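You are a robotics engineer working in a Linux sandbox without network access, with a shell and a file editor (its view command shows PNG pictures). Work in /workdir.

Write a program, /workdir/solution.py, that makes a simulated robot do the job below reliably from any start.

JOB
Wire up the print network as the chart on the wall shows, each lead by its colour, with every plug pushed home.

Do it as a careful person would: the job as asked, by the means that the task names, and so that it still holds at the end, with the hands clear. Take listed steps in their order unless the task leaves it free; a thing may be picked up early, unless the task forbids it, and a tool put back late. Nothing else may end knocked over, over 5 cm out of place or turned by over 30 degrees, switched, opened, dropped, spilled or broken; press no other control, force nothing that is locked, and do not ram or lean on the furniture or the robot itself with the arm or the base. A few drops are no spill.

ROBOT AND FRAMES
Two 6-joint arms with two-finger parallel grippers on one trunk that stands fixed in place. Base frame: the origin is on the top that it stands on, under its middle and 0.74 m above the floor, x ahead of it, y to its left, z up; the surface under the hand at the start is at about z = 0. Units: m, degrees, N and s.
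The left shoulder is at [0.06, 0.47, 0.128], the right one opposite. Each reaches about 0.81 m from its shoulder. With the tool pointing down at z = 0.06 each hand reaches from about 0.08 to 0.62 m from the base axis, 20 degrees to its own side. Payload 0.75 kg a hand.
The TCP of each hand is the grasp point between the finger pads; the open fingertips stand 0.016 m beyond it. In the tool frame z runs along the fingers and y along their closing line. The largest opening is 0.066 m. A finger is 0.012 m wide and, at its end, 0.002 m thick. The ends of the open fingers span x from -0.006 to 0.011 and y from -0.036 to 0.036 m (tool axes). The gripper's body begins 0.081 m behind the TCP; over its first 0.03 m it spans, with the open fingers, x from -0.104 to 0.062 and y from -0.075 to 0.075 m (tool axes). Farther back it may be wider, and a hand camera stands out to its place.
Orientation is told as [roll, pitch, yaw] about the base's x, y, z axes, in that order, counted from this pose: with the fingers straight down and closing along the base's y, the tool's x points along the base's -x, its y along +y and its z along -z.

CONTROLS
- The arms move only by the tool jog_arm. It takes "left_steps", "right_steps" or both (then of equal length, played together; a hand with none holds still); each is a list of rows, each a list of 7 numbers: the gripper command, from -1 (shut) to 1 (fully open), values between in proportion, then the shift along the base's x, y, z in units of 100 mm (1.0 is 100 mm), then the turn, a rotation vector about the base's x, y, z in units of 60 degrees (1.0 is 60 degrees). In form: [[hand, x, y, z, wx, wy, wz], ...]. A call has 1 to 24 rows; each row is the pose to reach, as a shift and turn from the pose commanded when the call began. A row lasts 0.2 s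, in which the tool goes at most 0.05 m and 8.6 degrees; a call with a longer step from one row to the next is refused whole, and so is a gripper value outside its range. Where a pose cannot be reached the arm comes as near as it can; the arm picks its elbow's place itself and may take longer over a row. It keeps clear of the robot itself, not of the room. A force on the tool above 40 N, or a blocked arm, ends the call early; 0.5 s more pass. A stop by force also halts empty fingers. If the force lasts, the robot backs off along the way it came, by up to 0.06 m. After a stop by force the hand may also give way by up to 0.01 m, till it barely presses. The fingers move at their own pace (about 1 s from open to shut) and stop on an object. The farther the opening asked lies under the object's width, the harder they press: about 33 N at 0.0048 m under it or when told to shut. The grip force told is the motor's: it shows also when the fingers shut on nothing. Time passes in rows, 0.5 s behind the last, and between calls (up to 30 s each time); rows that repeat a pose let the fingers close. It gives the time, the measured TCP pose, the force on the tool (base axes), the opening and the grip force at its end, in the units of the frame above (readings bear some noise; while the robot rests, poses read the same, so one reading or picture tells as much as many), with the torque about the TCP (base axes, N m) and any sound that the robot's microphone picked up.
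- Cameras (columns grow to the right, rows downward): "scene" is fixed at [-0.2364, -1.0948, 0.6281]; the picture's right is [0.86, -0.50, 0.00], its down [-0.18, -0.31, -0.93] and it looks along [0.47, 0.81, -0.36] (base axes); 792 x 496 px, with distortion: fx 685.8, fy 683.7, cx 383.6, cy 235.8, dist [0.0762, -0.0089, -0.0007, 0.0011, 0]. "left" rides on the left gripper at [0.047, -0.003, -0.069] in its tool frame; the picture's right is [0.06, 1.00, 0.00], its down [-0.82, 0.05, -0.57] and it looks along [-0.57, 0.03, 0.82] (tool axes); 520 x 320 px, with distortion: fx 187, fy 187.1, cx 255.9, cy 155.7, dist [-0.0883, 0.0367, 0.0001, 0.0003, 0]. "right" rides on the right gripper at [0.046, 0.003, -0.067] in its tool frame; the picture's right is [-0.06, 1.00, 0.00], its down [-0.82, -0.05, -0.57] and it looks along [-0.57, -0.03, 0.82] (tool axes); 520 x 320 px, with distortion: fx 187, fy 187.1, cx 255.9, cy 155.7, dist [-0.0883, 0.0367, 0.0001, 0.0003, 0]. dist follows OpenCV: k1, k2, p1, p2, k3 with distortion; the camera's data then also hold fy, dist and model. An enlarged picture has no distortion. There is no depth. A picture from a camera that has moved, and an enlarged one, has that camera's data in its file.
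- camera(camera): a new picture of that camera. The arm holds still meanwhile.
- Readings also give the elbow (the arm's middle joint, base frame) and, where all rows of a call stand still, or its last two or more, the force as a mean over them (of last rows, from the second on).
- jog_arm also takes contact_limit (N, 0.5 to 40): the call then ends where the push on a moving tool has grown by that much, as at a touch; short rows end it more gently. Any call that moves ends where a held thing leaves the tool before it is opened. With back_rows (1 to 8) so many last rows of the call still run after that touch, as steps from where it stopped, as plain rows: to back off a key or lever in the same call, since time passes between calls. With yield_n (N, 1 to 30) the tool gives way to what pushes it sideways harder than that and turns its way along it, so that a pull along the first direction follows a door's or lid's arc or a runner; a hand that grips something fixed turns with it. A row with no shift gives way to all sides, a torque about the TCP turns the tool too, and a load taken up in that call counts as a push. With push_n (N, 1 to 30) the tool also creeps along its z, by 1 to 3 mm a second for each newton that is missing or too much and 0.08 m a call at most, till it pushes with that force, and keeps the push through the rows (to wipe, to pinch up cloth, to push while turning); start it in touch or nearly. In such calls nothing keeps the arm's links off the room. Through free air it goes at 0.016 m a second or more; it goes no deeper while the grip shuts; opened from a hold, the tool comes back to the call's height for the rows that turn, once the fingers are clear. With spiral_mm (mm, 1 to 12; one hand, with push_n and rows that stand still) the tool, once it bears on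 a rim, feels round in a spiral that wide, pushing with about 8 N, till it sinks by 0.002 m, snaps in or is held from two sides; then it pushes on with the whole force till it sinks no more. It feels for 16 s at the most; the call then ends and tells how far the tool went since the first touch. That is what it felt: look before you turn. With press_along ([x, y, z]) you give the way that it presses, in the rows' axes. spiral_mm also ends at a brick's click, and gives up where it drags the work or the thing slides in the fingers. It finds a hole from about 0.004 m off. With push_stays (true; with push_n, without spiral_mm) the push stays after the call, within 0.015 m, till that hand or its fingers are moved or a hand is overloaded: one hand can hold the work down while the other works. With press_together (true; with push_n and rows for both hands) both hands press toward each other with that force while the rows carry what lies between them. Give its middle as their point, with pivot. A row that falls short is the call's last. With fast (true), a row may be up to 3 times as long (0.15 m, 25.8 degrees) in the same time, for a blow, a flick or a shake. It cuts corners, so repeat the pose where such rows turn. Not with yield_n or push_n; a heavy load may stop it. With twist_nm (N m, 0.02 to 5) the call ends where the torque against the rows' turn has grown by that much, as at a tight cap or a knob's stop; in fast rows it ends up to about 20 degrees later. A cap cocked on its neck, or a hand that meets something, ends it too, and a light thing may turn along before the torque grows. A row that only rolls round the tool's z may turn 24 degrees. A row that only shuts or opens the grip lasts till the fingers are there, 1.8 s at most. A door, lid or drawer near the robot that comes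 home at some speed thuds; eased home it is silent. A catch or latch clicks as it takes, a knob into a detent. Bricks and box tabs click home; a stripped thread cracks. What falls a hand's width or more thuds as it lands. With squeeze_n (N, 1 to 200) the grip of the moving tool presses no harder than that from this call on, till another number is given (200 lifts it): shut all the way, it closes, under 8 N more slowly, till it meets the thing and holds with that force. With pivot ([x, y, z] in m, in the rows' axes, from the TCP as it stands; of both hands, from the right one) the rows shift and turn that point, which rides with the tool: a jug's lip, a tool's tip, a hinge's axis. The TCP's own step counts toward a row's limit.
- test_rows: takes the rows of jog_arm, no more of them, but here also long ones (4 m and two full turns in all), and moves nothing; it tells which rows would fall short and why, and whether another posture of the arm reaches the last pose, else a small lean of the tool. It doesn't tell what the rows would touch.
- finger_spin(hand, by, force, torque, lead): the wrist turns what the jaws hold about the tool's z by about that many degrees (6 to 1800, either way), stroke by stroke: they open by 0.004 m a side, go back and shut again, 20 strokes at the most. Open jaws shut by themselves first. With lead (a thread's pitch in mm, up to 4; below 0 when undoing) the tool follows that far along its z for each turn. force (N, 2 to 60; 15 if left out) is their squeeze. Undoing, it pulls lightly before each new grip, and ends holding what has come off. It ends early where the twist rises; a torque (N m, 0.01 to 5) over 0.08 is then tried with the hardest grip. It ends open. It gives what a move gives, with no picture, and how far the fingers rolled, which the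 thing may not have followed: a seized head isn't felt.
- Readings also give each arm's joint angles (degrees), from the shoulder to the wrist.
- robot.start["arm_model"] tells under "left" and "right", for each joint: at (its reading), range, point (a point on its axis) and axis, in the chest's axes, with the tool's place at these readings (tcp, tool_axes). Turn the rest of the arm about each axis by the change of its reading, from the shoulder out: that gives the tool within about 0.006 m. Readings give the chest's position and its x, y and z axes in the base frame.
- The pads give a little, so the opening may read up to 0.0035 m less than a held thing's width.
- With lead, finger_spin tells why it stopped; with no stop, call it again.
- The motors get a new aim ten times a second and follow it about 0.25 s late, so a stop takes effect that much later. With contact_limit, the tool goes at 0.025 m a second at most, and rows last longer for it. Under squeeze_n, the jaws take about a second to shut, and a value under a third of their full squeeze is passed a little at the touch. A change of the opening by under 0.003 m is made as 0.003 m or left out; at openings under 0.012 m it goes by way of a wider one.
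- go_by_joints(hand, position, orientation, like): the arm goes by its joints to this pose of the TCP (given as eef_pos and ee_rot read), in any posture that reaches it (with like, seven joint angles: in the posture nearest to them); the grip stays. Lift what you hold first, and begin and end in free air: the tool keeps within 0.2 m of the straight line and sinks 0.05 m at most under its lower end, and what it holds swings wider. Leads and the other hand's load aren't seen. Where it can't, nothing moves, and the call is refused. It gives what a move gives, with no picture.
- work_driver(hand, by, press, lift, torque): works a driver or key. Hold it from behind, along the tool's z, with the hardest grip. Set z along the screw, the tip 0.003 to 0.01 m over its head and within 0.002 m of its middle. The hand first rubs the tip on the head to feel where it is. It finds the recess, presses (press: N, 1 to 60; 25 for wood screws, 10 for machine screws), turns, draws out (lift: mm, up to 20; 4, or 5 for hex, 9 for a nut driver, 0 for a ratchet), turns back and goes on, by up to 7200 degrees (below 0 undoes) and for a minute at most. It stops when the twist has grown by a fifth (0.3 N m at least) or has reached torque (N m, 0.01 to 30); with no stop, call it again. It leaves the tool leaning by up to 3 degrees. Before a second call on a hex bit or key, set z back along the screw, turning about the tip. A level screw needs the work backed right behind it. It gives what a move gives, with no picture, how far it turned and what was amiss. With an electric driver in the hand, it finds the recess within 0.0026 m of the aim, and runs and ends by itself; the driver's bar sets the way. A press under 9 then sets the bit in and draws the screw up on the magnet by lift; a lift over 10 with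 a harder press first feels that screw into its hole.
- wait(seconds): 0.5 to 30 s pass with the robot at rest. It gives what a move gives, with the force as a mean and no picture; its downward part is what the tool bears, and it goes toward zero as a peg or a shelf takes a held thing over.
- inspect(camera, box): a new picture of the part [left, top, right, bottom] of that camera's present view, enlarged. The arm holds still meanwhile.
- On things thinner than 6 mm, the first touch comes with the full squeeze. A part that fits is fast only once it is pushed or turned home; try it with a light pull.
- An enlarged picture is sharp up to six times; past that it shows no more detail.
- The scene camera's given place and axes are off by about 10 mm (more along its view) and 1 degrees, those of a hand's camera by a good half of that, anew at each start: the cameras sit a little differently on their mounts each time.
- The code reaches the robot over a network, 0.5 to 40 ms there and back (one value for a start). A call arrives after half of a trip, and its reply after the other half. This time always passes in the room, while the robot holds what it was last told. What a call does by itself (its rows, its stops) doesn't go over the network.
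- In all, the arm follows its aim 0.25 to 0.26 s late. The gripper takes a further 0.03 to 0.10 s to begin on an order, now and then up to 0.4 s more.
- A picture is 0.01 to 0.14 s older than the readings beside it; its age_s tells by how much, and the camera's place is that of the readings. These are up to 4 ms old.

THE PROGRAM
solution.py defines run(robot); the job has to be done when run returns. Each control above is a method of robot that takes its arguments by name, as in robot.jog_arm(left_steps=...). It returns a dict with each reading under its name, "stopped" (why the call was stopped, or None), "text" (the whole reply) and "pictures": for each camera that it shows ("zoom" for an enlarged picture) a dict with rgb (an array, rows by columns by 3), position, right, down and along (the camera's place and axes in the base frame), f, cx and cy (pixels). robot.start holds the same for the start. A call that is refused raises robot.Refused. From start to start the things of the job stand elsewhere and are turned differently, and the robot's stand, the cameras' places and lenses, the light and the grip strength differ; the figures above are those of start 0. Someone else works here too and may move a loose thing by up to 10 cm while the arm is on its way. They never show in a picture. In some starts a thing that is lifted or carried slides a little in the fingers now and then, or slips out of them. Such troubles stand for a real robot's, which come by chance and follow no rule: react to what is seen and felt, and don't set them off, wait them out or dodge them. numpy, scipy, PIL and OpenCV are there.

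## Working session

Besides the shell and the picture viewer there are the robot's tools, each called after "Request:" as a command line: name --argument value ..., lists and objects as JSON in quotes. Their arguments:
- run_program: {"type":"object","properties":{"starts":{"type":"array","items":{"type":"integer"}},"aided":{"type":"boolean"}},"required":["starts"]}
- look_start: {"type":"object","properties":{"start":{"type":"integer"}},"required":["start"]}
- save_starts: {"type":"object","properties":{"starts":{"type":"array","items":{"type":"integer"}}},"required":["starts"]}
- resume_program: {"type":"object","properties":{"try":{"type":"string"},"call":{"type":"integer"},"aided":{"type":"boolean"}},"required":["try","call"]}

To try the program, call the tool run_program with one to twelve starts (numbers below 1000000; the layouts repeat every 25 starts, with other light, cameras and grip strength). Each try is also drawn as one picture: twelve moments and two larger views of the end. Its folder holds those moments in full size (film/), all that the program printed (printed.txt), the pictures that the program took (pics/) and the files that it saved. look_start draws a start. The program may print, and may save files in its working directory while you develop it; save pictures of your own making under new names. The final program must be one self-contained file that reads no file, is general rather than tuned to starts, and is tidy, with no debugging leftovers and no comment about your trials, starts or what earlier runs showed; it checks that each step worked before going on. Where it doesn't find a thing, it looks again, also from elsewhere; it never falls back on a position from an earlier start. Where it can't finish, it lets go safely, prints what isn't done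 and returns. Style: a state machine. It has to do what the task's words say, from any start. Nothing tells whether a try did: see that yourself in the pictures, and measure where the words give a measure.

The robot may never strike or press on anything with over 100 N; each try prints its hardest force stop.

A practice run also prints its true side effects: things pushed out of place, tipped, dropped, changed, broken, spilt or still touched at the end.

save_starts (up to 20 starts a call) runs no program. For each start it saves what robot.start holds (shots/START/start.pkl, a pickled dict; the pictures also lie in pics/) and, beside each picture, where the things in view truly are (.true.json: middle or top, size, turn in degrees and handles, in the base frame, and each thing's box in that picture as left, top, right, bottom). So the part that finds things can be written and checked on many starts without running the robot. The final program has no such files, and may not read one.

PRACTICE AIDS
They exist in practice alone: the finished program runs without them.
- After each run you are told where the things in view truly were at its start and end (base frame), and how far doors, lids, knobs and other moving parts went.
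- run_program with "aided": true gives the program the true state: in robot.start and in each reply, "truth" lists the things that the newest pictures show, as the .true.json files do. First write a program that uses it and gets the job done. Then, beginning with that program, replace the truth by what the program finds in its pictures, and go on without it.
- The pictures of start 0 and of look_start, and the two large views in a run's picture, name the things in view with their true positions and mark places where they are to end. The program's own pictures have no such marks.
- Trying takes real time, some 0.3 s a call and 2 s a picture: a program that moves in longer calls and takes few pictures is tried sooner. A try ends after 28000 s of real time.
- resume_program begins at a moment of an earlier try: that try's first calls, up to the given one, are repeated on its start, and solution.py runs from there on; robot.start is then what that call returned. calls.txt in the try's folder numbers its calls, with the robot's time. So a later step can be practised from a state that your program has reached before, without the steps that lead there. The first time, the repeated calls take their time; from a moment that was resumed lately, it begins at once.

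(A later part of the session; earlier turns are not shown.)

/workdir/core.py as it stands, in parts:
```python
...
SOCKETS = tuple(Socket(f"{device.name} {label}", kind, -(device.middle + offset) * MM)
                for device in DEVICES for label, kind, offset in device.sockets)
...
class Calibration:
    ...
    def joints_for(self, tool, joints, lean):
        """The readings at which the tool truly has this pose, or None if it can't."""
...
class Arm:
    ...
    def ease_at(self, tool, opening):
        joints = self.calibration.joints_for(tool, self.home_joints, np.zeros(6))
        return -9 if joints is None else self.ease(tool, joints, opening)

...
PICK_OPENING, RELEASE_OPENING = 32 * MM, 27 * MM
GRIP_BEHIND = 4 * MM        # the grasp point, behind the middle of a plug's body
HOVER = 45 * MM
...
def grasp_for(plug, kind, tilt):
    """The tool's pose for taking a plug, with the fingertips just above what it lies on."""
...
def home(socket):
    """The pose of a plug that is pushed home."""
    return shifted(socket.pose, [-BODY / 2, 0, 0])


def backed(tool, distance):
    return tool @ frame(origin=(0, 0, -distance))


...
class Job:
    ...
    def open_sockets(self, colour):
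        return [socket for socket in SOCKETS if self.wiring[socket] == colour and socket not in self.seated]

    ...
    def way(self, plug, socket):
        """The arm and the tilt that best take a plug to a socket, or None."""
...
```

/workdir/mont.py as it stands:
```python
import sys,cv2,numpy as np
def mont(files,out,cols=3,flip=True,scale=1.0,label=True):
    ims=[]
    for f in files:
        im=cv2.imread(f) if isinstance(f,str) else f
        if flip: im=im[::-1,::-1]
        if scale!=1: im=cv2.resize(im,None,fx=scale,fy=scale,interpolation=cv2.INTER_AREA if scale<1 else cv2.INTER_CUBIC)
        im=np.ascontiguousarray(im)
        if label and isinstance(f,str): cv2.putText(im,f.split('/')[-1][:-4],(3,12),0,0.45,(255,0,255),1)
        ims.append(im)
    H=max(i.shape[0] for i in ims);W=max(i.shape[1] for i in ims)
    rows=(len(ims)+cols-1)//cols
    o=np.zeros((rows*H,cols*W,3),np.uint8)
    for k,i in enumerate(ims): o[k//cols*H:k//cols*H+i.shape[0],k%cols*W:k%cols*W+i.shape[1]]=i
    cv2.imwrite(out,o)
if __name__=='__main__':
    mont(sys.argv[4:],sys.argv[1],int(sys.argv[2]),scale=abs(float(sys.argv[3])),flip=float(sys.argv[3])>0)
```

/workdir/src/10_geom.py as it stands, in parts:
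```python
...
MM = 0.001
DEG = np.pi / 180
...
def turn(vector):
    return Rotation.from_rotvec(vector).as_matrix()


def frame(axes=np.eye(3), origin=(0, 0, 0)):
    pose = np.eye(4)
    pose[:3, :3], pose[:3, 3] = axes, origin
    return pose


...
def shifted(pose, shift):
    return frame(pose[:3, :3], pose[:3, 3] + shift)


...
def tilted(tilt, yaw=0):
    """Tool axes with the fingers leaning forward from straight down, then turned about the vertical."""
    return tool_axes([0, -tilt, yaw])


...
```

```bash
cd /workdir && cat src/10_geom.py src/30_row.py
```

```text
from dataclasses import dataclass, field

import cv2
import numpy as np
from scipy.linalg import block_diag
from scipy.optimize import lsq_linear
from scipy.spatial.transform import Rotation

MM = 0.001
DEG = np.pi / 180
HANDS = ("left", "right")


# ---------------------------------------------------------------------------------------------
# Geometry
# ---------------------------------------------------------------------------------------------

def turn(vector):
    return Rotation.from_rotvec(vector).as_matrix()


def frame(axes=np.eye(3), origin=(0, 0, 0)):
    pose = np.eye(4)
    pose[:3, :3], pose[:3, 3] = axes, origin
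    return pose


def inverse(pose):
    return frame(pose[:3, :3].T, -pose[:3, :3].T @ pose[:3, 3])


def apply(pose, points):
    return np.asarray(points) @ pose[:3, :3].T + pose[:3, 3]


def moved(pose, step):
    """The pose shifted by step[:3] and turned about its own origin by step[3:], in outer axes."""
    return frame(turn(step[3:]) @ pose[:3, :3], pose[:3, 3] + step[:3])


def shifted(pose, shift):
    return frame(pose[:3, :3], pose[:3, 3] + shift)


def between(start, end):
    """The step for which moved(start, step) is end."""
    rotation = Rotation.from_matrix(end[:3, :3] @ start[:3, :3].T)
    return np.r_[end[:3, 3] - start[:3, 3], rotation.as_rotvec()]


def unit(vectors):
    return vectors / (np.linalg.norm(vectors, axis=-1, keepdims=True) + 1e-12)


def grid(*axes):
    return np.stack(np.meshgrid(*axes, indexing="ij"), axis=-1).reshape(-1, len(axes))


def ramp(values, zero, one):
    return np.clip((values - zero) / (one - zero), 0, 1)


def tool_axes(roll_pitch_yaw):
    return Rotation.from_euler("xyz", roll_pitch_yaw, degrees=True).as_matrix() * [-1, 1, -1]


def tilted(tilt, yaw=0):
    """Tool axes with the fingers leaning forward from straight down, then turned about the vertical."""
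    return tool_axes([0, -tilt, yaw])


def spread(shift, angle):
    """A 6 x 6 covariance from standard deviations in mm and degrees (one value or three each)."""
    return np.diag(np.r_[np.ones(3) * shift * MM, np.ones(3) * angle * DEG] ** 2)


def in_axes(covariance, axes):
    both = np.kron(np.eye(2), axes)
    return both @ covariance @ both.T


class Picture:
    """An undistorted picture of a hand camera, with the camera's pose as the robot reads it."""

    def __init__(self, data):
        self.rgb = np.asarray(data["rgb"], np.float32)
        self.grey = self.rgb.mean(axis=2)
        self.size = np.array(self.grey.shape[::-1])
        self.f = float(data["f"])
        self.centre = np.array([data["cx"], data["cy"]], float)
        axes = Rotation.from_matrix(np.column_stack([data["right"], data["down"], data["along"]]))
        self.read_pose = frame(axes.as_matrix(), data["position"])

    def project(self, points):
        """Pixels of points given in the camera's frame."""
        return points[..., :2] / np.maximum(points[..., 2:], 1e-4) * self.f + self.centre

    def contains(self, pixels, margin=3):
        return np.all((pixels >= margin) & (pixels <= self.size - 1 - margin), axis=-1)

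    def on_plane(self, image, to_camera, origin, along_columns, along_rows, size):
        """The image as it lies on a plane, and a mask of the part of the plane that is in view."""
        axes = to_camera[:3, :3]
        columns = np.column_stack([axes @ along_columns, axes @ along_rows, apply(to_camera, origin)])
        lens = np.array([[self.f, 0, self.centre[0]], [0, self.f, self.centre[1]], [0, 0, 1]])
        flags = cv2.INTER_LINEAR | cv2.WARP_INVERSE_MAP
        flat = cv2.warpPerspective(image, lens @ columns, size, flags=flags,
                                   borderMode=cv2.BORDER_REPLICATE)
        seen = cv2.warpPerspective(np.ones_like(self.grey), lens @ columns, size, flags=flags) > 0.99
        depth = columns[2] @ np.stack([*np.meshgrid(*map(np.arange, size)), np.ones(size[::-1])], 1)
        return flat, seen & (depth > 0)


def sample(image, pixels):
    pixels = pixels.astype(np.float32)
    return cv2.remap(image, pixels[..., 0], pixels[..., 1], cv2.INTER_LINEAR,
                     borderMode=cv2.BORDER_REPLICATE)


def blurred(image, sigma):
    return cv2.GaussianBlur(image, (0, 0), sigma)


def cover(mask, picture, to_camera, solids):
    """Sets the mask to 1 where the convex solids, each given by its corners, show in the picture."""
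    for corners in solids:
        points = apply(to_camera, corners)
        if points[:, 2].min() > 5 * MM:
            hull = cv2.convexHull(picture.project(points).astype(np.float32))
            cv2.fillConvexPoly(mask, np.int32(hull * 4), 1, shift=2)
    return mask


def best_offsets(response, window):
    """For each row of edge responses: the offset of the peak from the middle, and its height."""
    reach = response.shape[1] // 2
    inner = response[:, 1:-1]
    peaks = np.where((inner >= response[:, :-2]) & (inner > response[:, 2:]), inner, 0)
    offsets = np.arange(1 - reach, reach)
    index = np.argmax(peaks * np.exp(-0.5 * (offsets / np.reshape(window, (-1, 1))) ** 2), axis=1)
    rows = np.arange(len(response))
    low, top, high = (response[rows, index + k] for k in range(3))
    fraction = np.clip(0.5 * (low - high) / np.minimum(low - 2 * top + high, -1e-6), -0.5, 0.5)
    return offsets[index] + fraction, peaks[rows, index]


def edge_step(picture, pose, points, normals, offsets, weights, prior, prior_covariance, scale):
    """One robust update of an object's pose in the camera's frame from matched edge points.

    The points (camera frame) were seen `offsets` pixels along their image normals. Returns the new
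    pose, what the edges alone tell about it (information matrix), and each point's final weight.
    """
    depth = points[:, 2:]
    gradient = np.c_[normals, -np.sum(normals * points[:, :2], axis=1) / depth[:, 0]]
    gradient *= picture.f / depth
    jacobian = np.c_[gradient, np.cross(points - pose[:3, 3], gradient)]
    stiffness = np.linalg.inv(prior_covariance)
    pull = stiffness @ between(pose, prior)
    step = np.zeros(6)
    for width in (4 * scale, 2 * scale, scale, scale):
        fit = np.clip(1 - ((offsets - jacobian @ step) / width) ** 2, 0, 1) ** 2
        weighted = jacobian.T * (weights * fit)
        information = weighted @ jacobian
        step = np.linalg.solve(information + stiffness, weighted @ offsets + pull)
    return moved(pose, step), information, fit * (weights > 0)


# ---------------------------------------------------------------------------------------------
# The row of devices. Its frame: x into the fronts, y to the left, z up from the table.
# ---------------------------------------------------------------------------------------------

@dataclass(frozen=True)
class Device:
    name: str
    middle: float       # mm to the right of the gateway's middle
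    width: float
    height: float
    ink: int            # 1 for light lettering, -1 for dark
    vents_show: bool
    title_size: float
    sockets: tuple      # label, kind, mm to the right of the device's middle
    lid: float = 0

    @property
    def top(self):
        return self.height + self.lid


DEVICES = (
    Device("DISK", -337, 46, 120, 1, False, 9.45, (("USB", "usb", 0),)),
    Device("COMPUTER", -234, 120, 84, 1, True, 9.45, (("USB", "usb", -30), ("LAN", "lan", 30))),
    Device("MODEM", -129, 50, 150, -1, True, 0, (("OUT", "lan", 0),)),
    Device("GATEWAY", 0, 168, 84, 1, True, 9.45,
           (("WAN", "lan", -54), ("LAN 1", "lan", 0), ("LAN 2", "lan", 54))),
    Device("PRINT SERVER", 173, 138, 84, -1, True, 9.45,
           (("LAN", "lan", -46), ("USB", "usb", 0), ("DC IN", "dc", 46))),
    Device("LABEL PRINTER", 317, 110, 125, 1, False, 8.07,
           (("USB", "usb", -26), ("DC IN", "dc", 26)), lid=18),
    Device("POWER", 437, 90, 84, -1, True, 9.45, (("DC A", "dc", -23), ("DC B", "dc", 23))),
)
SOCKET_HEIGHT = 45
SOCKET_MOUTH = {"usb": (13.2, 5.65), "lan": (13.0, 9.05), "dc": (6.55, 6.55)}
SOCKET_RIM = 0.72


@dataclass(frozen=True)
class Socket:
    name: str
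    kind: str
    y: float

    @property
    def pose(self):
        return frame(origin=(0, self.y, SOCKET_HEIGHT * MM))


SOCKETS = tuple(Socket(f"{device.name} {label}", kind, -(device.middle + offset) * MM)
                for device in DEVICES for label, kind, offset in device.sockets)


def rectangle(x, y, width, height):
    return np.array([[-1, -1], [1, -1], [1, 1], [-1, 1]]) * [width / 2, height / 2] + [x, y]


def circle(x, y, diameter, corners=16):
    angles = np.arange(corners) * 2 * np.pi / corners
    return np.c_[np.cos(angles), np.sin(angles)] * diameter / 2 + [x, y]


def lettering(text, middle, baseline, size):
    """The text's letters, each a list of outlines: the outer one first, then its holes."""
    letters, pen = [], 0
    for index, letter in enumerate(text):
        advance, outlines = GLYPHS[letter]
        if outlines:
            letters.append([np.array([corner.split(",") for corner in outline.split()], float)
                            + [pen, 0] for outline in outlines.split("|")])
        pen += advance + KERNING.get(text[index:index + 2], 0)
    return [[(outline - [pen / 2, 0]) * size / 100 + [middle, baseline] for outline in letter]
            for letter in letters]


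def front_marks():
    """All that is printed on the fronts, as (outlines, 1 if light or -1 if dark)."""
    for device in DEVICES:
        if device.title_size:
            baseline = device.height - 5 - device.title_size - 0.4 * (device.height > 100)
            for letter in lettering(device.name, device.middle, baseline, device.title_size):
                yield letter, device.ink
        for label, kind, offset in device.sockets:
            x = device.middle + offset
            for letter in lettering(label, x, SOCKET_HEIGHT + 12.4, 7.63):
                yield letter, device.ink
            mouth, rim = (circle(x, SOCKET_HEIGHT, size[0]) if kind == "dc"
                          else rectangle(x, SOCKET_HEIGHT, *size)
                          for size in np.add(SOCKET_MOUTH[kind], [[0], [2 * SOCKET_RIM]]))
            yield ([rim, mouth], 1) if device.ink > 0 else ([(rim + 3 * mouth) / 4], -1)
        if device.vents_show:
            for x in np.arange(8, device.width - 8, 7) - device.width / 2:
                yield [rectangle(device.middle + x + 1.27, 13.2, 2.55, 12.1)], -1


class Fronts:
    """Finds the row of devices in a picture by what is printed on their fronts."""

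    LEFT, TOP, WIDTH, HEIGHT = -520, 180, 1160, 230     # extent of the drawing, mm

    def __init__(self):
        points, brighter = [], []
        drawing = np.zeros((self.HEIGHT * 4, self.WIDTH * 4), np.float32)
        for outlines, tone in front_marks():
            pixels = [((outline - [self.LEFT, self.TOP]) * [4, -4] + 1.5) * 16 for outline in outlines]
            cv2.fillPoly(drawing, [np.int32(p) for p in pixels], tone, shift=4)
            for index, outline in enumerate(outlines):
                sense = np.sign(cv2.contourArea(outline.astype(np.float32), oriented=True))
                for a, b in zip(outline, np.roll(outline, -1, axis=0)):
                    count = int(np.linalg.norm(b - a) / 0.9)
                    inward = unit(np.array([a[1] - b[1], b[0] - a[0]])) * sense * (-1 if index else 1)
                    points += [a + (b - a) * (k + 1) / (count + 1) for k in range(count)]
                    brighter += [inward * tone] * count
        in_row = np.array([[0, -1, 0], [0, 0, 1]])
        self.points, self.brighter = np.array(points) @ in_row * MM, np.array(brighter) @ in_row
        drawing = cv2.resize(drawing, (self.WIDTH, self.HEIGHT), interpolation=cv2.INTER_AREA)
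        self.drawing = blurred(drawing, 1.0) - blurred(drawing, 3.0)

    def search(self, picture, camera, depths, yaws, rolls, reach):
        """Poses of the camera in the row's frame, near the guess, under which the fronts match best."""
        flat_size, results = (260, 140), []
        smooth = blurred(picture.grey, 0.4 * picture.f * MM / abs(camera[0, 3]))
        for depth in depths:
            for yaw in yaws:
                for roll in rolls:
                    guess = moved(camera, np.array([depth, 0, 0, roll, 0, yaw]))
                    left = int(np.clip(-guess[1, 3] / MM - 130, self.LEFT + 130, 250))
                    flat, seen = picture.on_plane(smooth, inverse(guess), [0, -left * MM, 135 * MM],
                                                  [0, -MM, 0], [0, 0, -MM], flat_size)
                    detail = blurred(flat, 0.9) - blurred(flat, 3.0)
                    detail *= cv2.erode(np.uint8(seen), np.ones((5, 5)))
                    detail /= np.sqrt(blurred(detail ** 2, 5.0) + 9)
                    x, y = left - self.LEFT, self.TOP - 135
                    part = self.drawing[y - reach[1]:y + flat_size[1] + reach[1],
                                        x - reach[0]:x + flat_size[0] + reach[0]]
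                    score = cv2.matchTemplate(part, detail, cv2.TM_CCORR)
                    _, best, _, (column, row) = cv2.minMaxLoc(score)
                    shift = np.array([0, reach[0] - column, reach[1] - row]) * MM
                    results.append((best / (np.linalg.norm(detail) + 1), shifted(guess, shift)))
        return [pose for _, pose in sorted(results, key=lambda result: -result[0])]

    def fit(self, picture, camera, prior, covariance, hidden=None, reaches=(1.6, 1.0, 0.6, 0.4, 0.4)):
        """Refines the camera's pose in the row's frame. Returns it, the information that the picture
        gives about it, and the points of the fronts that matched."""
        smooth = blurred(picture.grey, 0.8)
        slopes = np.dstack([cv2.Sobel(smooth, cv2.CV_32F, *axis, scale=1 / 8) for axis in ((1, 0), (0, 1))])
        information, matched = np.zeros((6, 6)), np.zeros((0, 3))
        for reach in reaches:
            to_camera = inverse(camera)
            points = apply(to_camera, self.points)
            pixels = picture.project(points)
            shown = picture.contains(pixels) & (points[:, 2] > 0.02)
            if reach > 1.5:     # the vents all look alike, so they join in only near the end
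                shown &= self.points[:, 2] > 0.03
            if hidden is not None and shown.any():
                shown[shown] = sample(hidden, pixels[shown][None])[0] < 0.5
            if shown.sum() < 12:
                return camera, np.zeros((6, 6)), np.zeros((0, 3))
            points, pixels = points[shown], pixels[shown]
            along = np.cross([1, 0, 0], self.brighter[shown]) @ to_camera[:3, :3].T
            tangents = unit(picture.project(points + along * MM) - pixels)
            across = picture.project(points + self.brighter[shown] @ to_camera[:3, :3].T * MM) - pixels
            normals = tangents[:, ::-1] * [1, -1]
            normals *= np.sign(np.sum(normals * across, axis=1))[:, None]
            per_mm = picture.f * MM / np.median(points[:, 2])
            steps = np.arange(-int(reach * per_mm) - 2, int(reach * per_mm) + 3)
            slope = sample(slopes, pixels[:, None] + steps[:, None] * normals[:, None])
            response = np.einsum("nsk,nk->ns", slope, normals) \
                - 0.7 * np.abs(np.einsum("nsk,nk->ns", slope, tangents))
            offsets, strength = best_offsets(response, reach * per_mm + 1)
            noise = max(0.6, 0.2 * per_mm)
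            weights = np.clip(strength / 3 - 0.5, 0, 1) / (1.5 * noise) ** 2
            # The fit moves the fronts about the camera; the camera moves the opposite way.
            axes = camera[:3, :3]
            nudge, information, fit = edge_step(
                picture, np.eye(4), points, normals, offsets, weights,
                inverse(inverse(camera) @ prior), in_axes(covariance, axes.T),
                max(reach * per_mm, 1.6 * noise))
            camera, information = camera @ inverse(nudge), in_axes(information, axes)
            matched = self.points[shown][(fit > 0.4) & (strength > 3)]
        return camera, information, matched

    def locate(self, picture, prior, covariance, hidden):
        """Like fit, from as wide a search as the prior's spread calls for."""
        sigma = np.sqrt(np.diag(covariance))
        if sigma[:3].max() < 1.5 * MM:
            return self.fit(picture, prior, prior, covariance, hidden)
        if sigma[:3].max() < 0.02:
            starts = self.search(picture, prior, np.arange(-2, 3) * sigma[0], [0], [0], (20, 20))[:2]
        else:
            starts = self.search(picture, prior, np.arange(-0.12, 0.12, 0.01), np.array([-3, 0, 3]) * DEG,
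                                 np.array([-4, 0, 4]) * DEG, (120, 25))[:4]
        best = (prior, np.zeros((6, 6)), np.zeros((0, 3)))
        for _ in range(3):
            fits = [self.fit(picture, start, prior, covariance, hidden, (3, 2.5, 2, 1.6, 1, 0.6, 0.4, 0.4))
                    for start in starts]
            fitted = max(fits, key=lambda fit: len(fit[2]))
            if len(fitted[2]) <= 1.03 * len(best[2]):
                break
            best, pivot = fitted, frame(origin=fitted[2].mean(axis=0))
            starts = [pivot @ frame(turn(np.multiply(angle, DEG))) @ inverse(pivot) @ best[0]
                      for angle in ([0, 0, 2.5], [0, 0, -2.5], [0, 2.5, 0], [0, -2.5, 0])]
        return best


FRONTS = Fronts()
```

```bash
cd /workdir && cat src/35_fingers.py src/40_plugs.py; cat lv.py; cat dev.py | head -60; cat build.py; head -c 1500 src/20_font.py
```

```text
# ---------------------------------------------------------------------------------------------
# The fingertips, which show where a hand's camera truly sits
# ---------------------------------------------------------------------------------------------

# Corners of a fingertip's outline in tool axes (mm); y counts outward from the pad.
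FINGER_OUTLINE = np.array([[9.3, 7.7, 3.2], [7.4, 0, 16.15], [-2.9, 0, 15.85], [-10.6, 2.05, -6.75]])


def finger_edges(gap):
    points, directions = [], []
    for side in (1, -1):
        corners = (FINGER_OUTLINE * MM + [0, gap / 2, 0]) * [1, side, 1]
        for a, b in zip(corners, corners[1:]):
            points.append(a + (b - a) * np.linspace(0.12, 0.88, 14)[:, None])
            directions.append(np.tile(unit(b - a) * side, (14, 1)))
    return np.vstack(points), np.vstack(directions)


def fit_fingers(picture, gap, stated):
    """The tool's pose in the camera's frame, and the share of the fingers' outline that matched."""
    points, directions = finger_edges(gap)

    def outline(pose):
        pixels = picture.project(apply(pose, points))
        tangents = unit(picture.project(apply(pose, points + directions * MM)) - pixels)
        return pixels, tangents[:, ::-1] * [-1, 1]

    tone = np.sqrt(picture.grey)
    shifts = grid(*[np.arange(-21, 22, 1.5) * MM] * 3)
    pixels = picture.project(apply(stated, points)[None] + shifts[:, None])
    normals, coarse = outline(stated)[1], blurred(tone, 2.5)
    contrast = sample(coarse, pixels + 4 * normals) - sample(coarse, pixels - 4 * normals)
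    pose = shifted(stated, shifts[np.argmax(np.clip(contrast, -3, 3).sum(axis=1))])
    fine = blurred(tone, 0.8)
    for reach in (10, 6, 4, 3, 3):
        pixels, normals = outline(pose)
        steps = np.arange(-reach - 1, reach + 2)
        response = np.gradient(sample(fine, pixels[:, None] + steps[:, None] * normals[:, None]), axis=1)
        offsets, strength = best_offsets(response, reach)
        weights = (strength > 0.3) * picture.contains(pixels) / 0.5 ** 2
        pose, _, fit = edge_step(picture, pose, apply(pose, points), normals, offsets, weights,
                                 stated, spread(8, 0.4), reach / 2)
    return pose, np.mean(fit > 0.5)


def finger_mask(picture, gap, tool_in_camera):
    """1 where the fingers cover the picture."""
    roots = [[-23.6, 5.5, -45], [-23.6, 45, -45], [17.5, 42, -50], [16, 6, -45]]
    corners = np.vstack([FINGER_OUTLINE, roots]) * MM + [0, gap / 2, 0]
    return cover(np.zeros_like(picture.grey), picture, tool_in_camera, (corners, corners * [1, -1, 1]))


# ---------------------------------------------------------------------------------------------
# Plugs. A plug's frame: the middle of its body, x toward its nose, z up when it is upright.
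# ---------------------------------------------------------------------------------------------

HUES = {"red": (-2, 11, 0.45), "orange": (25, 10, 0.45), "yellow": (48, 11, 0.45),     # hue, its spread,
        "green": (124, 30, 0.32), "blue": (216, 25, 0.42)}                              # least saturation
COLOURS = (*HUES, "black", "grey")
BODY = 32 * MM


def rounded_box(size, radius, middle=(0, 0, 0)):
    angles = np.linspace(0, np.pi / 2, 4)
    corner = np.array([[np.cos(a) * np.cos(b), np.sin(a) * np.cos(b), np.sin(b)]
                       for a in angles for b in angles[:-1]] + [[0, 0, 1]])
    signs = grid([-1, 1], [-1, 1], [-1, 1])[:, None]
    return ((signs * (np.divide(size, 2) - radius + radius * corner)).reshape(-1, 3) + middle) * MM


def turned_part(*profile):
    return np.vstack([np.c_[np.full(24, x), circle(0, 0, 2 * radius, 24)] for x, radius in profile]) * MM


@dataclass(frozen=True)
class Shape:
    width: float
    height: float
    nose_length: float
    body: np.ndarray
    nose: np.ndarray

    @property
    def tip(self):
        return np.array([BODY / 2 + self.nose_length, 0, 0])

    def hulls(self, pose):
        """Two convex solids that enclose a plug at this pose, with a little to spare."""
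        return [apply(pose, np.vstack([self.body, end]) * [1.05, 1.2, 1.2]) for end in (self.nose, BOOT)]


BOOT = turned_part((-16, 4.5), (-31, 2.85))
CORD = turned_part((-29.5, 3.6), (-45, 3.6))
SPINE = grid(np.arange(-28, 14, 4), [0], [0]) * MM
SHAPES = {
    "lan": Shape(14.6 * MM, 14 * MM, 14 * MM, rounded_box((32, 14.6, 14), 1.7),
                 rounded_box((14, 11.7, 8), 0.1, (23, 0, 0))),
    "usb": Shape(16 * MM, 12 * MM, 10 * MM, rounded_box((32, 16, 12), 1.7),
                 rounded_box((10, 12, 4.5), 0.1, (21, 0, 0))),
    "dc": Shape(14 * MM, 14 * MM, 9.5 * MM, turned_part((16, 6.1), (15.7, 6.7), (15.1, 7), (-13.1, 7), (-16, 5)),
                turned_part((16, 2.75), (25.5, 2.75))),
}


def separation(plug, other):
    """The least distance between the axes of two plugs."""
    return np.linalg.norm(apply(plug, SPINE)[:, None] - apply(other, SPINE), axis=2).min()


def silhouette(picture, pose, parts, covers, spacing):
    """Points (camera frame) on the outline of convex parts, and their outward normals in the picture.

    Points that fall inside another part or inside one of the covers are left out.
    """
    hulls = []
    for part in (*parts, *covers):
        points = apply(pose, part)
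        pixels = picture.project(points)
        ring = cv2.convexHull(pixels.astype(np.float32), returnPoints=False)[:, 0]
        ring = np.r_[ring, ring[0]]
        edges = np.diff(pixels[ring], axis=0)
        hulls.append((points[ring], pixels[ring[:-1]], edges, unit(edges[:, ::-1] * [1, -1])))
    step = spacing * picture.f / max(pose[2, 3], 0.02)
    all_points, all_normals = [], []
    for index, (corners, _, edges, normals) in enumerate(hulls[:len(parts)]):
        run = np.r_[0, np.cumsum(np.linalg.norm(edges, axis=1))]
        places = np.arange(0, run[-1], max(step, run[-1] / 300))
        points = np.column_stack([np.interp(places, run, axis) for axis in corners.T])
        pixels, free = picture.project(points), np.ones(len(points), bool)
        for _, starts, _, outward in hulls[:index] + hulls[index + 1:]:
            free &= np.max(pixels @ outward.T - np.sum(starts * outward, axis=1), axis=1) > 0.3 * step
        all_points.append(points[free])
        all_normals.append(normals[np.searchsorted(run, places[free], "right") - 1])
    return np.vstack(all_points), np.vstack(all_normals)


class View:
    """A picture, the pose in the row's frame from which it was taken, and its colours."""

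    def __init__(self, picture, camera, hidden, landmarks=0):
        self.picture, self.camera, self.to_camera = picture, camera, inverse(camera)
        self.hidden, self.landmarks = hidden, landmarks
        pixels = np.dstack(np.meshgrid(*map(np.arange, picture.size)))
        rays = np.dstack([(pixels - picture.centre) / picture.f, np.ones_like(picture.grey)]) @ camera[:3, :3].T
        ground = camera[:3, 3] + rays * camera[2, 3] / np.maximum(-rays[..., 2:], 1e-3)
        self.table = (ground[..., 0] < 0) & (np.abs(ground[..., 1] + 0.04) < 0.54) & (hidden < 0.5)
        self.relative = blurred(picture.rgb, 0.8) / self.table_colour()
        self.tone = blurred(np.sqrt(picture.rgb), 0.9)
        self.maps = {}

    def table_colour(self):
        """The colour that the bare table has, or would have, at each pixel."""
        small = cv2.resize(self.picture.rgb, None, fx=0.2, fy=0.2, interpolation=cv2.INTER_AREA)
        size, level = small.shape[1::-1], small.mean(axis=2)
        bare = cv2.resize(np.float32(self.table), size, interpolation=cv2.INTER_AREA) > 0.9
        bare &= np.ptp(small, axis=2) < 0.35 * level
        if bare.sum() < 20:
            return np.full(3, np.percentile(level, 95), np.float32)
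        bare &= level > 0.6 * np.percentile(level[bare], 80)
        sigma = np.clip(0.004 * self.picture.f / self.camera[2, 3], 4, 14)
        tint, level = small / (level[..., None] + 1), level[..., None]

        def local(values, where, alike):
            mean = usual = np.median(values[where], axis=0)
            for _ in range(3):
                weight = np.float32(where & alike(values / mean))
                mean = (blurred(values * weight[..., None], sigma).reshape(values.shape) + 0.01 * usual) \
                    / (blurred(weight, sigma)[..., None] + 0.01)
            return mean

        unclipped = bare & (small.max(axis=2) < 249)
        colour = local(level, bare, lambda ratio: ratio[..., 0] > 0.93) \
            * local(tint, unclipped if unclipped.sum() > 20 else bare, lambda ratio: np.ptp(ratio, axis=2) < 0.045)
        return cv2.resize(colour, tuple(self.picture.size))

    def likeness(self, colour):
        """From 0 to 1 at each pixel: how much it looks like a lead of this colour."""
        if colour not in self.maps:
            red, green, blue = np.moveaxis(self.relative, 2, 0)
            level = self.relative.mean(axis=2)
            saturation = np.ptp(self.relative, axis=2) / (self.relative.max(axis=2) + 0.1)
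            if colour in HUES:
                hue, width, full = HUES[colour]
                off = (np.arctan2(1.732 * (green - blue), 2 * red - green - blue) / DEG - hue + 180) % 360 - 180
                likeness = ramp(saturation, 0.12, full) * ramp(np.abs(off), 1.4 * width, 0.8 * width)
            elif colour == "black":
                likeness = ramp(level, 0.6, 0.4) * ramp(saturation, 0.3, 0.18)
            else:
                tint = blurred((blue - (red + green) / 2) / (level + 0.1), 0.8)
                likeness = ramp(tint, 0.012, 0.048) * ramp(level, 0.3, 0.42) * ramp(level, 1.02, 0.95) \
                    * ramp(saturation, 0.24, 0.16)
            self.maps[colour] = np.float32(likeness)
        return self.maps[colour]

    def shows(self, points):
        """Which of the points (row frame) are in the picture and not behind the fingers."""
        points = apply(self.to_camera, points)
        pixels = self.picture.project(points)
        return self.picture.contains(pixels) & (points[:, 2] > 0) & (sample(self.hidden, pixels[None])[0] < 0.5)

    def shows_plug(self, pose):
        return self.shows(apply(pose, grid([-36, -16, 0, 10], [-4, 4], [0]) * MM)).all()

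    def match(self, colour, kind, pose, shifts=np.zeros((1, 3))):
        """How well a plug at this pose, moved by each of the shifts, matches the colours: up to 1."""
        pose, shifts = self.to_camera @ pose, shifts @ self.camera[:3, :3]
        points, normals = silhouette(self.picture, pose, (SHAPES[kind].body, BOOT), (CORD,), 3 * MM)
        pixels = self.picture.project(points[None] + shifts[:, None])
        across = normals * max(1.8, 1.6 * MM * self.picture.f / max(pose[2, 3], 0.02))
        likeness = self.likeness(colour)
        known = self.picture.contains(pixels) * (1 - sample(self.hidden, pixels + across))
        contrast = (sample(likeness, pixels - across) - sample(likeness, pixels + across)) * known
        spine = apply(pose, SPINE)
        filled = sample(likeness, self.picture.project(spine[None] + shifts[:, None])).mean(axis=1)
        return contrast.sum(axis=1) / np.maximum(known.sum(axis=1), 0.6 * len(points)) * (0.4 + 0.6 * filled)

    def best_match(self, colour, kind, poses, shifts):
        scores = np.array([self.match(colour, kind, pose, shifts) for pose in poses])
        row, column = np.unravel_index(np.argmax(scores), scores.shape)
        return shifted(poses[row], shifts[column]), scores[row, column]

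    def refine(self, colour, kind, pose, prior, covariance):
        """Fits a plug's outline to the edges. The covariance is in the axes of the prior pose."""
        shape, picture = SHAPES[kind], self.picture
        pose, prior = self.to_camera @ pose, self.to_camera @ prior
        covariance = in_axes(covariance, prior[:3, :3])
        per_mm = picture.f * MM / max(pose[2, 3], 0.02)
        for reach in (1.8, 1.2, 0.8, 0.5):
            points, normals = silhouette(picture, pose, (shape.body, BOOT), (CORD,), MM * max(1, 1.5 / per_mm))
            pixels, window = picture.project(points), reach * per_mm + 1
            steps = np.arange(-int(window) - 2, int(window) + 3)
            lines = pixels[:, None] + steps[:, None] * normals[:, None]
            edge = np.linalg.norm(np.gradient(sample(self.tone, lines), axis=1), axis=2)
            aside = normals[:, None] * max(2, 0.7 * per_mm)
            leaving = sample(self.likeness(colour), lines - aside) - sample(self.likeness(colour), lines + aside)
            offsets, strength = best_offsets(np.minimum(edge, 1.5) * (0.25 + np.maximum(leaving, 0)) + 0.05 * edge,
                                             window)
            noise = max(0.7, 0.25 * per_mm)
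            weights = ramp(strength, 0.04, 0.25) * picture.contains(pixels) / noise ** 2
            pose, _, fit = edge_step(picture, pose, points, normals, offsets, weights, prior, covariance,
                                     max(window, 1.5 * noise))
        return self.camera @ pose, np.mean(fit > 0.5)

    def loose_plugs(self, colour, kind):
        """The plugs of a colour that lie on the table, as (pose, score), the best first."""
        shape, cell = SHAPES[kind], 2 * MM
        origin = np.array([0, 0.52, shape.height / 2])
        flat, seen = self.picture.on_plane(self.likeness(colour) * self.table, self.to_camera, origin,
                                           [0, -cell, 0], [-cell, 0, 0], (560, 200))
        thick, found = blurred(flat * seen, 2.2), []
        for _ in range(8):
            _, peak, _, (column, row) = cv2.minMaxLoc(thick)
            if peak < 0.42:
                break
            cv2.circle(thick, (column, row), 9, 0, -1)
            place = origin - np.array([row, column, 0]) * cell
            if any(np.linalg.norm(place - pose[:3, 3]) < 0.02 and score > 0.7 for pose, score in found):
                continue
            poses = [frame(turn([0, 0, yaw]), place) for yaw in np.arange(-180, 180, 15) * DEG]
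            pose, score = self.best_match(colour, kind, poses, grid(*[np.arange(-12, 13, 2)] * 2, [0]) * MM)
            if score < 0.25:
                continue
            poses = [moved(pose, np.array([0, 0, 0, 0, 0, yaw])) for yaw in np.arange(-9, 10, 3) * DEG]
            pose, _ = self.best_match(colour, kind, poses, grid(*[np.arange(-2, 3)] * 2, [0]) * MM)
            pose, _ = self.refine(colour, kind, pose, pose, spread(np.array([3, 3, 1.5]), np.array([2, 3, 6])))
            score = self.match(colour, kind, pose)[0]
            if score > 0.35 and self.shows_plug(pose):
                found.append((pose, score))
        distinct = []
        for pose, score in sorted(found, key=lambda plug: -plug[1]):
            if all(separation(pose, other) > 9 * MM for other, _ in distinct):
                distinct.append((pose, score))
        return distinct
# lv.py run cols scale expr : pictures with fits drawn
from dev import *
from mont import mont
L,_=pickle.load(open(f'runs/{sys.argv[1]}/pics.pkl','rb')); ims=[]; k=float(sys.argv[3])
for i,p in enumerate(L):
    if eval(sys.argv[4]):
        V=type('V',(),dict(picture=Picture(p),to_camera=inverse(p['cam']))); im=canvas(V,k)
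        if len(sys.argv)<6:
            for c,kind,pose in p['fits']: draw(im,V,kind,pose,k)
        im=np.ascontiguousarray(im[::-1,::-1]); cv2.putText(im,f"{i} {p['tag']}",(3,14),0,0.5,(255,0,255),1); ims.append(im)
mont(ims,'v/a.png',int(sys.argv[2]),flip=False)
# development helpers on top of core
import sys,pickle,time,os
sys.path.insert(0,'/workdir')
from core import *
np.set_printoptions(precision=2,suppress=True,linewidth=170)
U=np.r_[[1e3]*3,[1/DEG]*3]
FR=Fronts()
LOG=[]
def snap(arm,box,tag='',**kw):
    r=arm.robot.inspect(camera=arm.hand,box=[float(b) for b in box]); d=dict(r['pictures']['zoom'])
    d.update(hand=arm.hand,tag=tag,truth=r.get('truth'),cam=arm.camera,tool=arm.tool,gap=arm.gap,q=arm.joints,lean=arm.lean,tic=arm.calibration.tool_in_camera,row=arm.calibration.row(),**kw)
    LOG.append(d); return Picture(d)
def observe(arm,P,hidden=None,wide=False):
    c=arm.calibration; cam,S,_=c.predict(arm.joints,arm.lean); sd=np.sqrt(np.diag(S))
    start=cam; reaches=(1.6,1,.6,.4,.4)
    if hidden is None: hidden=finger_mask(P,arm.gap,c.tool_in_camera)
    if wide:
        start=FR.search(P,cam,np.arange(-0.11,0.09,0.01),[0],np.array([-4,0,4])*DEG,(120,25))[0]; reaches=(4,3,2.5,2,1.6,1,.6,.4,.4)
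    elif sd[:3].max()>1.5*MM:
        start=FR.search(P,cam,np.arange(-1,2)*sd[0],[0],[0],(15,15))[0]; reaches=(3,2,1.6,1,.6,.4,.4)
    seen,I,m=FR.fit(P,start,cam,S,hidden,reaches)
    d=between(cam,seen); chi=d@np.linalg.solve(S,d)
    print('  obs',arm.hand[0],len(m),d*U,'chi %.1f'%chi,'sd',sd*U)
    if len(m)>60 and chi<120: c.correct(arm.joints,arm.lean,seen,I)
    LOG[-1].update(prior=cam,S=S,start=start,seen=seen,n=len(m),cam=arm.camera,tool=arm.tool)
def setup(arm):
    s=arm.side; c=arm.calibration; B=inverse(c.row())
    arm.move(B@frame(tilted(-10),[0.30,0.22*s,0.17]),opening=0.03,rest=1)
    t,share=fit_fingers(snap(arm,[130,60,390,220],'finger'),arm.gap,c.tool_in_camera); print('fingers',share,between(c.tool_in_camera,t)*U)
    c.tool_in_camera=t; c.camera_in_tool=inverse(t)
    arm.move(B@frame(tilted(25),[0.33,0.15*s,0.17]),opening=FULL_GAP,rest=1)
    observe(arm,snap(arm,[130,40,390,200],'far'),wide=True); print(c.state[:3]*[1e3,1e3,1/DEG])
    for y,d,tl,yw in (((0.0,0.2,(25,35,15),(15,30,0)),(0.23,0.17,(15,25),(-15,0)),(0.02,0.16,(35,25,45),(0,15,30))) if s>0 else ((-0.17,0.2,(25,35,15),(15,30,0)),(-0.43,0.17,(15,25),(-15,0)),(-0.17,0.16,(35,25,45),(0,15,30)))):
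        v=arm.viewpoint(np.array([0,y,0.05]),d,3,tl,yw)
        if v is None: print('no view',y); continue
        arm.travel(v); observe(arm,snap(arm,[130,60,390,220],'cal'))
    print(c.state[:3]*[1e3,1e3,1/DEG],c.state[3:9]/DEG,c.state[9:15]/DEG)
def show(arm,t=''):
    r=arm.reply; h=arm.hand; T=arm.tool
    print(t,'t=%.1f'%r['t'],T[:3,3]*1e3,'F',r[h+'_force'],'gap',r[h+'_finger_gap'],r[h+'_grasp_force'],r['stopped'] or '',[l for l in r['text'].split('\n') if not l.startswith(('left_','right_','chest','t:','left joints','right joints'))])
def save(**kw): pickle.dump((LOG,kw),open('pics.pkl','wb'))
def settle(arm,G,n=4,tol=0.4*MM,**kw):
    for i in range(n):
        arm.move(G,**kw); e=between(arm.tool,G); print('   err',e*U)
        if np.linalg.norm(e[:3])<tol and np.linalg.norm(e[3:])<0.4*DEG: break
def revive(robot,hand,cal,lean,opening):
    a=Arm.__new__(Arm); a.robot,a.hand=robot,hand; a.side=1 if hand=='left' else -1
    a.kinematics=cal.kinematics; a.calibration=cal; a.take_in(robot.start); a.aim=a.joints+lean*FRICTION; a.opening=opening; a.home_joints=a.joints
    return a
def raw(a,rows,**kw):
    g=2*a.opening/FULL_GAP-1
    a.take_in(a.robot.jog_arm(**{a.hand+'_steps':[[g,*map(float,np.array(r)/U/([.1]*3+[60*DEG]*3))] for r in rows]},**kw))
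def truth(a,name):
    for t in a.reply.get('truth') or []:
        if name in t['name']: print('   ',t['name'],t['centre'],t.get('yaw'),t.get('tilt'))
KP=np.array([68,230,260,50,90,10.])
def sounds(a): return [l for l in a.reply['text'].split('\n') if not l.startswith(('left_','right_','chest','t:','left joints','right joints'))]
KIND=dict(red='dc',orange='dc',yellow='lan',green='lan',blue='lan',black='usb',grey='usb')
def view_of(p):
    P=Picture(p); return View(P,p['cam'],finger_mask(P,p['gap'],p['tic']))
import glob,sys
def core(): return ''.join(open(f).read() for f in sorted(glob.glob('/workdir/src/*.py')))
if __name__=='__main__':
    s=core(); open('/workdir/core.py','w').write(s)
    if len(sys.argv)>1:
        open('/workdir/solution.py','w').write(s if sys.argv[1]=='final' else s+'\n\n'+''.join(open(a).read() for a in sys.argv[1:]))
# The lettering on the devices: advance and outlines of each letter, for a height of 100.
GLYPHS = {
    " ": (40, ""),
    "1": (81, "36,100 12,85 10,73 15,70 31,81 35,80 35,18 34,16 11,16 10,3 12,1 77,1 79,3 78,16 "
              "57,16 55,18 55,98 52,100"),
    "2": (81, "18,98 8,84 6,76 8,74 25,72 32,84 44,86 52,80 53,70 48,62 12,28 5,15 5,1 75,1 74,18 "
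              "26,18 68,55 73,70 71,87 63,97 50,102 32,102"),
    "A": (105, "38,100 1,0 23,0 31,24 69,24 78,0 98,0 98,2 63,100 | 50,83 64,43 63,41 36,41"),
    "B": (105, "6,100 7,0 64,0 76,3 88,9 95,21 95,36 88,46 74,53 85,60 89,70 88,83 83,92 73,97 "
               "59,100 | 28,42 29,44 64,43 73,36 74,27 69,20 62,17 27,17 | 28,81 29,83 59,83 67,78 "
               "68,70 64,63 57,60 27,60"),
    "C": (105, "37,100 20,91 9,76 5,57 7,29 16,13 33,1 53,-3 73,0 88,8 98,21 99,27 82,33 77,24 "
               "67,16 52,14 40,18 32,25 27,38 27,64 35,78 48,85 66,84 76,78 81,70 97,73 98,78 "
               "89,91 77,98 61,102"),
    "D": (105, "10,100 10,0 60,0 82,9 94,25 99,44 98,64 91,82 79,92 62,99 | 32,83 51,83 63,80 "
               "72,73 77,62 78,40 72,27 62,19 53,17 31,16 31,81"),
    "E": (97, "8,100 8,0 89,1 89,17 30,17 29,19 29,42 30,43 81,43 82,44 82,58 80,59 29,59 29,82 "
              "30,83 86,84 87,100"),
    "G": (113, "37,99 18,90 6,73 2,45 9,19 23,4 43,-2 68,-2 90,6 101,15 101,51 100,52 58,52 57,35 "
               "82,36 82,23 72,17 49,14 37,20 29,29 25,41 25,58 29,70 38,80 50,84 63,83 73,78 "
               "
```

```bash
cd /workdir && python3 lv.py 024_start0 4 0.55 'i in (37,38,39,40,42,43,44,45,58,59,63,64)' && python3 -c "
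from PIL import Image; print(Image.open('v/a.png').size)"
```

```text
(1144, 531)
```

View /workdir/v/a.png

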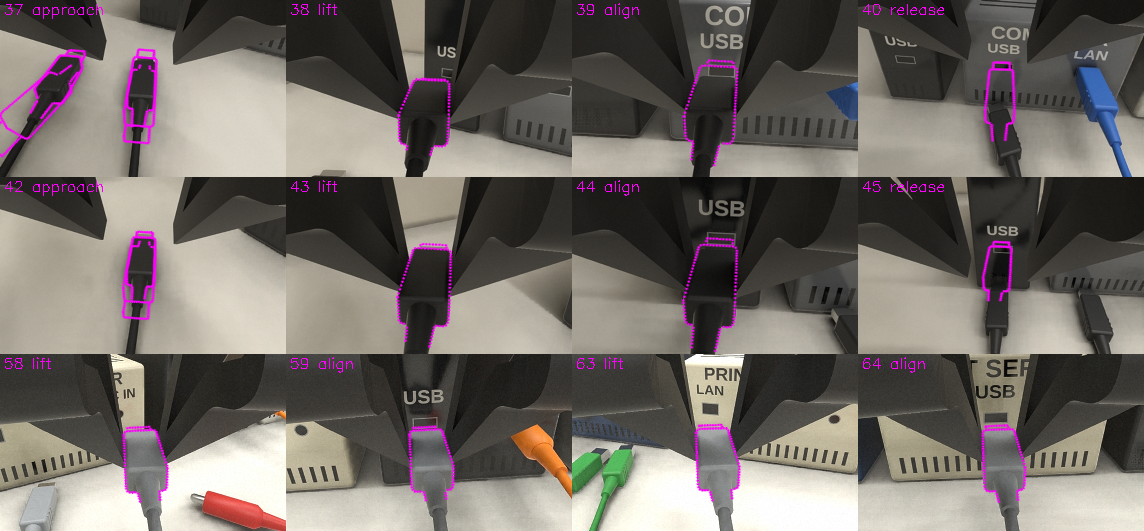

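```bash
cd /workdir && python3 lv.py 024_start0 4 0.55 'i in (15,25,35,20,50,55,60,65,66,67,61,41)' && cat > f1.py <<'E'
from dev import *
import io
def load_job(run,call):
    b,n=pickle.load(open(f'/workdir/runs/{run}/ck/{call}.pkl','rb'))
    import core
    class Un(pickle.Unpickler):
        def persistent_load(s,i): return SOCKETS[i[1]] if i[0]=='S' else getattr(core,i[1])
    return Un(io.BytesIO(b)).load()
if __name__=='__main__':
    j=load_job('024_start0',318); t=j.task; a=t.arm
    print(np.degrees(a.kinematics.limits).T)
    for tilt in (15,25,35):
      g=grasp_for(t.plug,t.kind,tilt)
      for T in (g,backed(g,HOVER),shifted(backed(g,HOVER),[0,0,.04])):
        q=a.calibration.joints_for(T,a.home_joints,np.zeros(6)); print(tilt,np.degrees(q),a.ease_at(T,PICK_OPENING))
    for c in ('green',):
        for p in j.loose[c]:
            for s in j.open_sockets(c): print(c,s.name,p[:3,3]*1e3,j.way(p,s))
E
python3 build.py && python3 f1.py
```

```text
[[-175. -104.    2. -175. -105. -175.]
 [ 175.   70.  178.  175.  126.  175.]]
15 [ 44.55   8.59 124.03  -3.94  34.18  11.18] 1
15 [ 44.77   1.22 123.38  -3.53  42.2   10.85] 1
15 [ 44.77  -2.86 119.43  -3.2   50.23  10.39] 1
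25 [ 45.23   5.43 131.71 -10.11  19.91  17.62] 0.8607791729956636
25 [ 45.7   -3.72 132.79  -7.89  27.95  15.57] 1
25 [ 45.69  -8.66 128.93  -6.32  36.7   13.75] 1
35 [ 46.02   4.11 138.86 -63.87   6.55  71.82] -0.029866012670434507
35 [ 46.83  -6.72 141.75 -26.14  12.97  34.41] 0.3983016034168068
35 [ 46.83 -12.95 138.13 -14.64  22.32  22.5 ] 1
green GATEWAY LAN 2 [-43.98 -62.03   7.13] (<core.Arm object at 0x7fdf2176ca50>, 30)
green PRINT SERVER LAN [-43.98 -62.03   7.13] (<core.Arm object at 0x7fdf2176ca50>, 30)
green GATEWAY LAN 2 [-55.63 -36.29   7.16] (<core.Arm object at 0x7fdf2176ca50>, 30)
green PRINT SERVER LAN [-55.63 -36.29   7.16] (<core.Arm object at 0x7fdf2176ca50>, 30)
```

View /workdir/v/a.png

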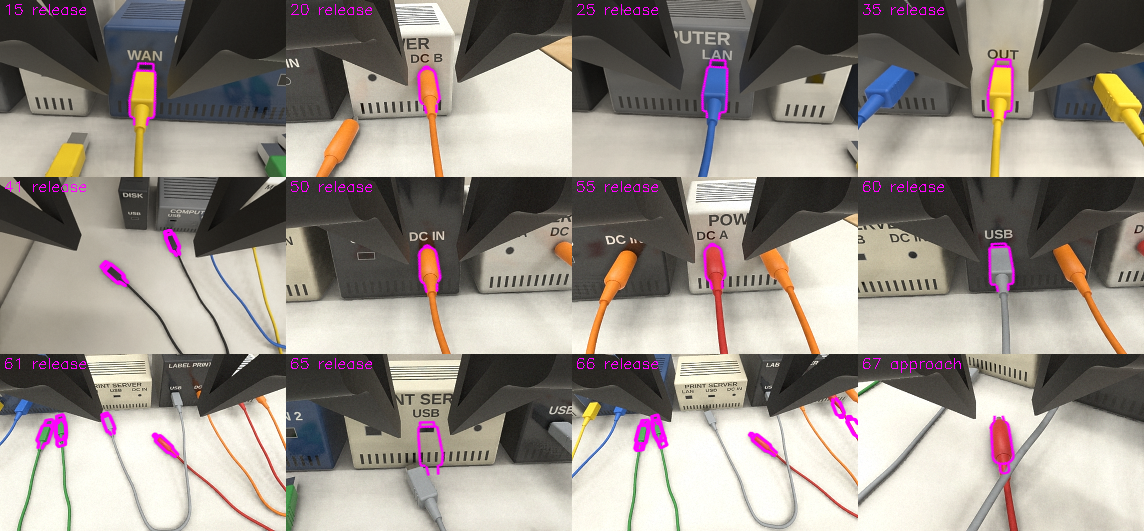

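```bash
cd /workdir && cat > f2.py <<'E'
from f1 import *
import glob,json
j=load_job('024_start0',318)
print(j.left.calibration.state[:3],j.right.calibration.state[:3])
rows=[]
for k in range(25):
    t=json.load(open(glob.glob(f'shots/{k}/pics/*scene*.true.json')[0]))
    t=t if isinstance(t,list) else t.get('things',t)
    if k==0: print([x['name'] for x in t])
    g=[x for x in t if 'gateway' in x['name'].lower()]
    rows.append(g[0]['centre'][:2]+[g[0].get('yaw')] if g else None)
print(rows)
E
python3 f2.py 2>&1 | cut -c1-1500
```

```text
[ 0.42  0.05 -0.  ] [0.42 0.05 0.  ]
['black usb lead', 'black usb plug', 'black usb plug', 'blue network lead', 'blue network plug', 'blue network plug', 'yellow network lead', 'yellow network plug', 'yellow network plug', 'green network lead', 'green network plug', 'green network plug', 'grey usb lead', 'grey usb plug', 'grey usb plug', 'red power lead']
[None, None, None, None, None, None, None, None, None, None, None, None, None, None, None, None, None, None, None, None, None, None, None, None, None]
```

```bash
cd /workdir && cat > f2.py <<'E'
from f1 import *
j=load_job('024_start0',318)
# per face distance and row offset: for each socket the feasible tilts per arm, and feasible yaw range at the table
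for X,Y in ((0.42,0.05),(0.53,0.03),(0.53,0.09)):
    print('face',X,Y)
    for a in (j.left,j.right): a.calibration.state[:]=0; a.calibration.state[:3]=X,Y,0
    for s in SOCKETS:
        out=[]
        for a in (j.left,j.right):
            ts=[t for t in range(10,61,5) if a.ease_at(home(s)@frame(tilted(t),[-GRIP_BEHIND,0,12*MM]),RELEASE_OPENING)>0.3]
            if not ts: continue
            t=min(ts,key=lambda t:abs(t-30)); o=f'{a.hand[0]} {ts[0]}-{ts[-1]}'
            for x in (-0.035,-0.09,-0.17):
                ys=[w for w in range(-120,121,10) if all(a.ease_at(T,PICK_OPENING)>0 for g in [grasp_for(frame(turn([0,0,w*DEG]),[x,s.y,.007]),s.kind,t)] for T in (g,backed(g,HOVER)))]
                runs=np.split(ys,np.where(np.diff(ys)>10)[0]+1) if ys else []
                o+=' |'+','.join(f'{r[0]}..{r[-1]}' for r in runs)
            out.append(o)
        print('%5.0f'%(s.y*1e3),'    '.join(out))
E
python3 f2.py 2>&1 | cut -c1-200
```

```text
face 0.42 0.05
  337 l 15-60 |-80..60 |-120..-30,-10..120 |-120..-30,30..120
  264 l 10-60 |-40..60 |-110..-40,-20..120 |-120..-50,0..120
  204 l 15-60 |-60..40 |-120..110 |-120..-60,-40..110
  129 l 15-60 | |-120..120 |-120..110
   54 l 15-60 |-40..60 |-110..110 |-120..100
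    0 l 10-60 |-60..60 |-120..70 |-120..100    r 20-60 |-10..60 |-20..120 |-30..120
  -54 l 10-60 |-60..30 |-120..40 |-120..60    r 10-60 |-40..60 |-50..120 |-60..120
 -127 l 35-60 |-60..0 |-120..10 |-120..10    r 10-60 |-60..60 |-100..120 |-100..120
 -173 r 10-60 |-60..60 |-110..110 |-100..120
 -219 r 10-60 |-60..40 |-120..110 |-110..120
 -291 r 15-60 |-60..40 |-120..120 |-110..40,60..120
 -343 r 15-60 |-40..60 |-120..120 |-120..120
 -414 r 10-60 |-40..60 |-110..10,30..120 |-120..120
 -460 r 10-60 |-60..100 |-110..0,20..120 |-120..120
face 0.53 0.03
  337 l 15-60 |-80..60 |-120..120 |-120..-30,-10..120
  264 l 10-60 |-40..60 |-110..120 |-120..120
  204 l 15-60 |-60..40 |-120..110 |-120..120
  129 l 15-60 | |-120..100 |-120..120
   54 l 15-60 |-40..40 |-110..60 |-120..90
    0 l 20-60 |-60..20 |-120..40 |-120..50    r 40-60 |0..50 |-10..110 |-20..120
  -54 l 40-60 |-50..10 |-110..20 |-120..30    r 20-60 |-20..60 |-30..120 |-50..120
 -127 r 10-60 |-50..60 |-70..120 |-100..120
 -173 r 10-60 |-60..60 |-90..110 |-120..120
 -219 r 10-60 |-60..40 |-120..110 |-120..120
 -291 r 15-60 |-60..40 |-120..120 |-120..120
 -343 r 15-60 |-40..60 |-120..120 |-120..120
 -414 r 10-60 |-40..60 |-110..120 |-120..120
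 -460 r 10-60 |-60..100 |-110..120 |-120..0,20..120
face 0.53 0.09
  337 l 15-60 |-80..60 |-120..120 |-120..-20,0..120
  264 l 10-60 |-40..60 |-110..120 |-120..120
  204 l 15-60 |-60..40 |-120..110 |-120..120
  129 l 15-60 | |-120..120 |-120..120
   54 l 15-60 |-40..60 |-110..90 |-120..120
    0 l 10-60 |-60..50 |-120..60 |-120..90
  -54 l 15-60 |-60..30 |-120..40 |-120..60    r 45-60 |0..60 |-10..110 |-20..50,70..120
 -127 l 45-60 |-60..0 |-110..10 |-120..-70,-50..20    r 15-60 |-30..60 |-40..120 |-60..120
 -173 r 10-60 |-40..60 |-60..110 |-90..120
 -219 r 10-60 |-60..40 |-80..110 |-120..120
 -291 r 15-60 |-60..40 |-120..120 |-120..120
 -343 r 15-60 |-40..60 |-120..120 |-120..120
 -414 r 10-60 |-40..60 |-110..120 |-120..120
 -460 r 10-60 |-60..100 |-110..120 |-120..10,30..120
```

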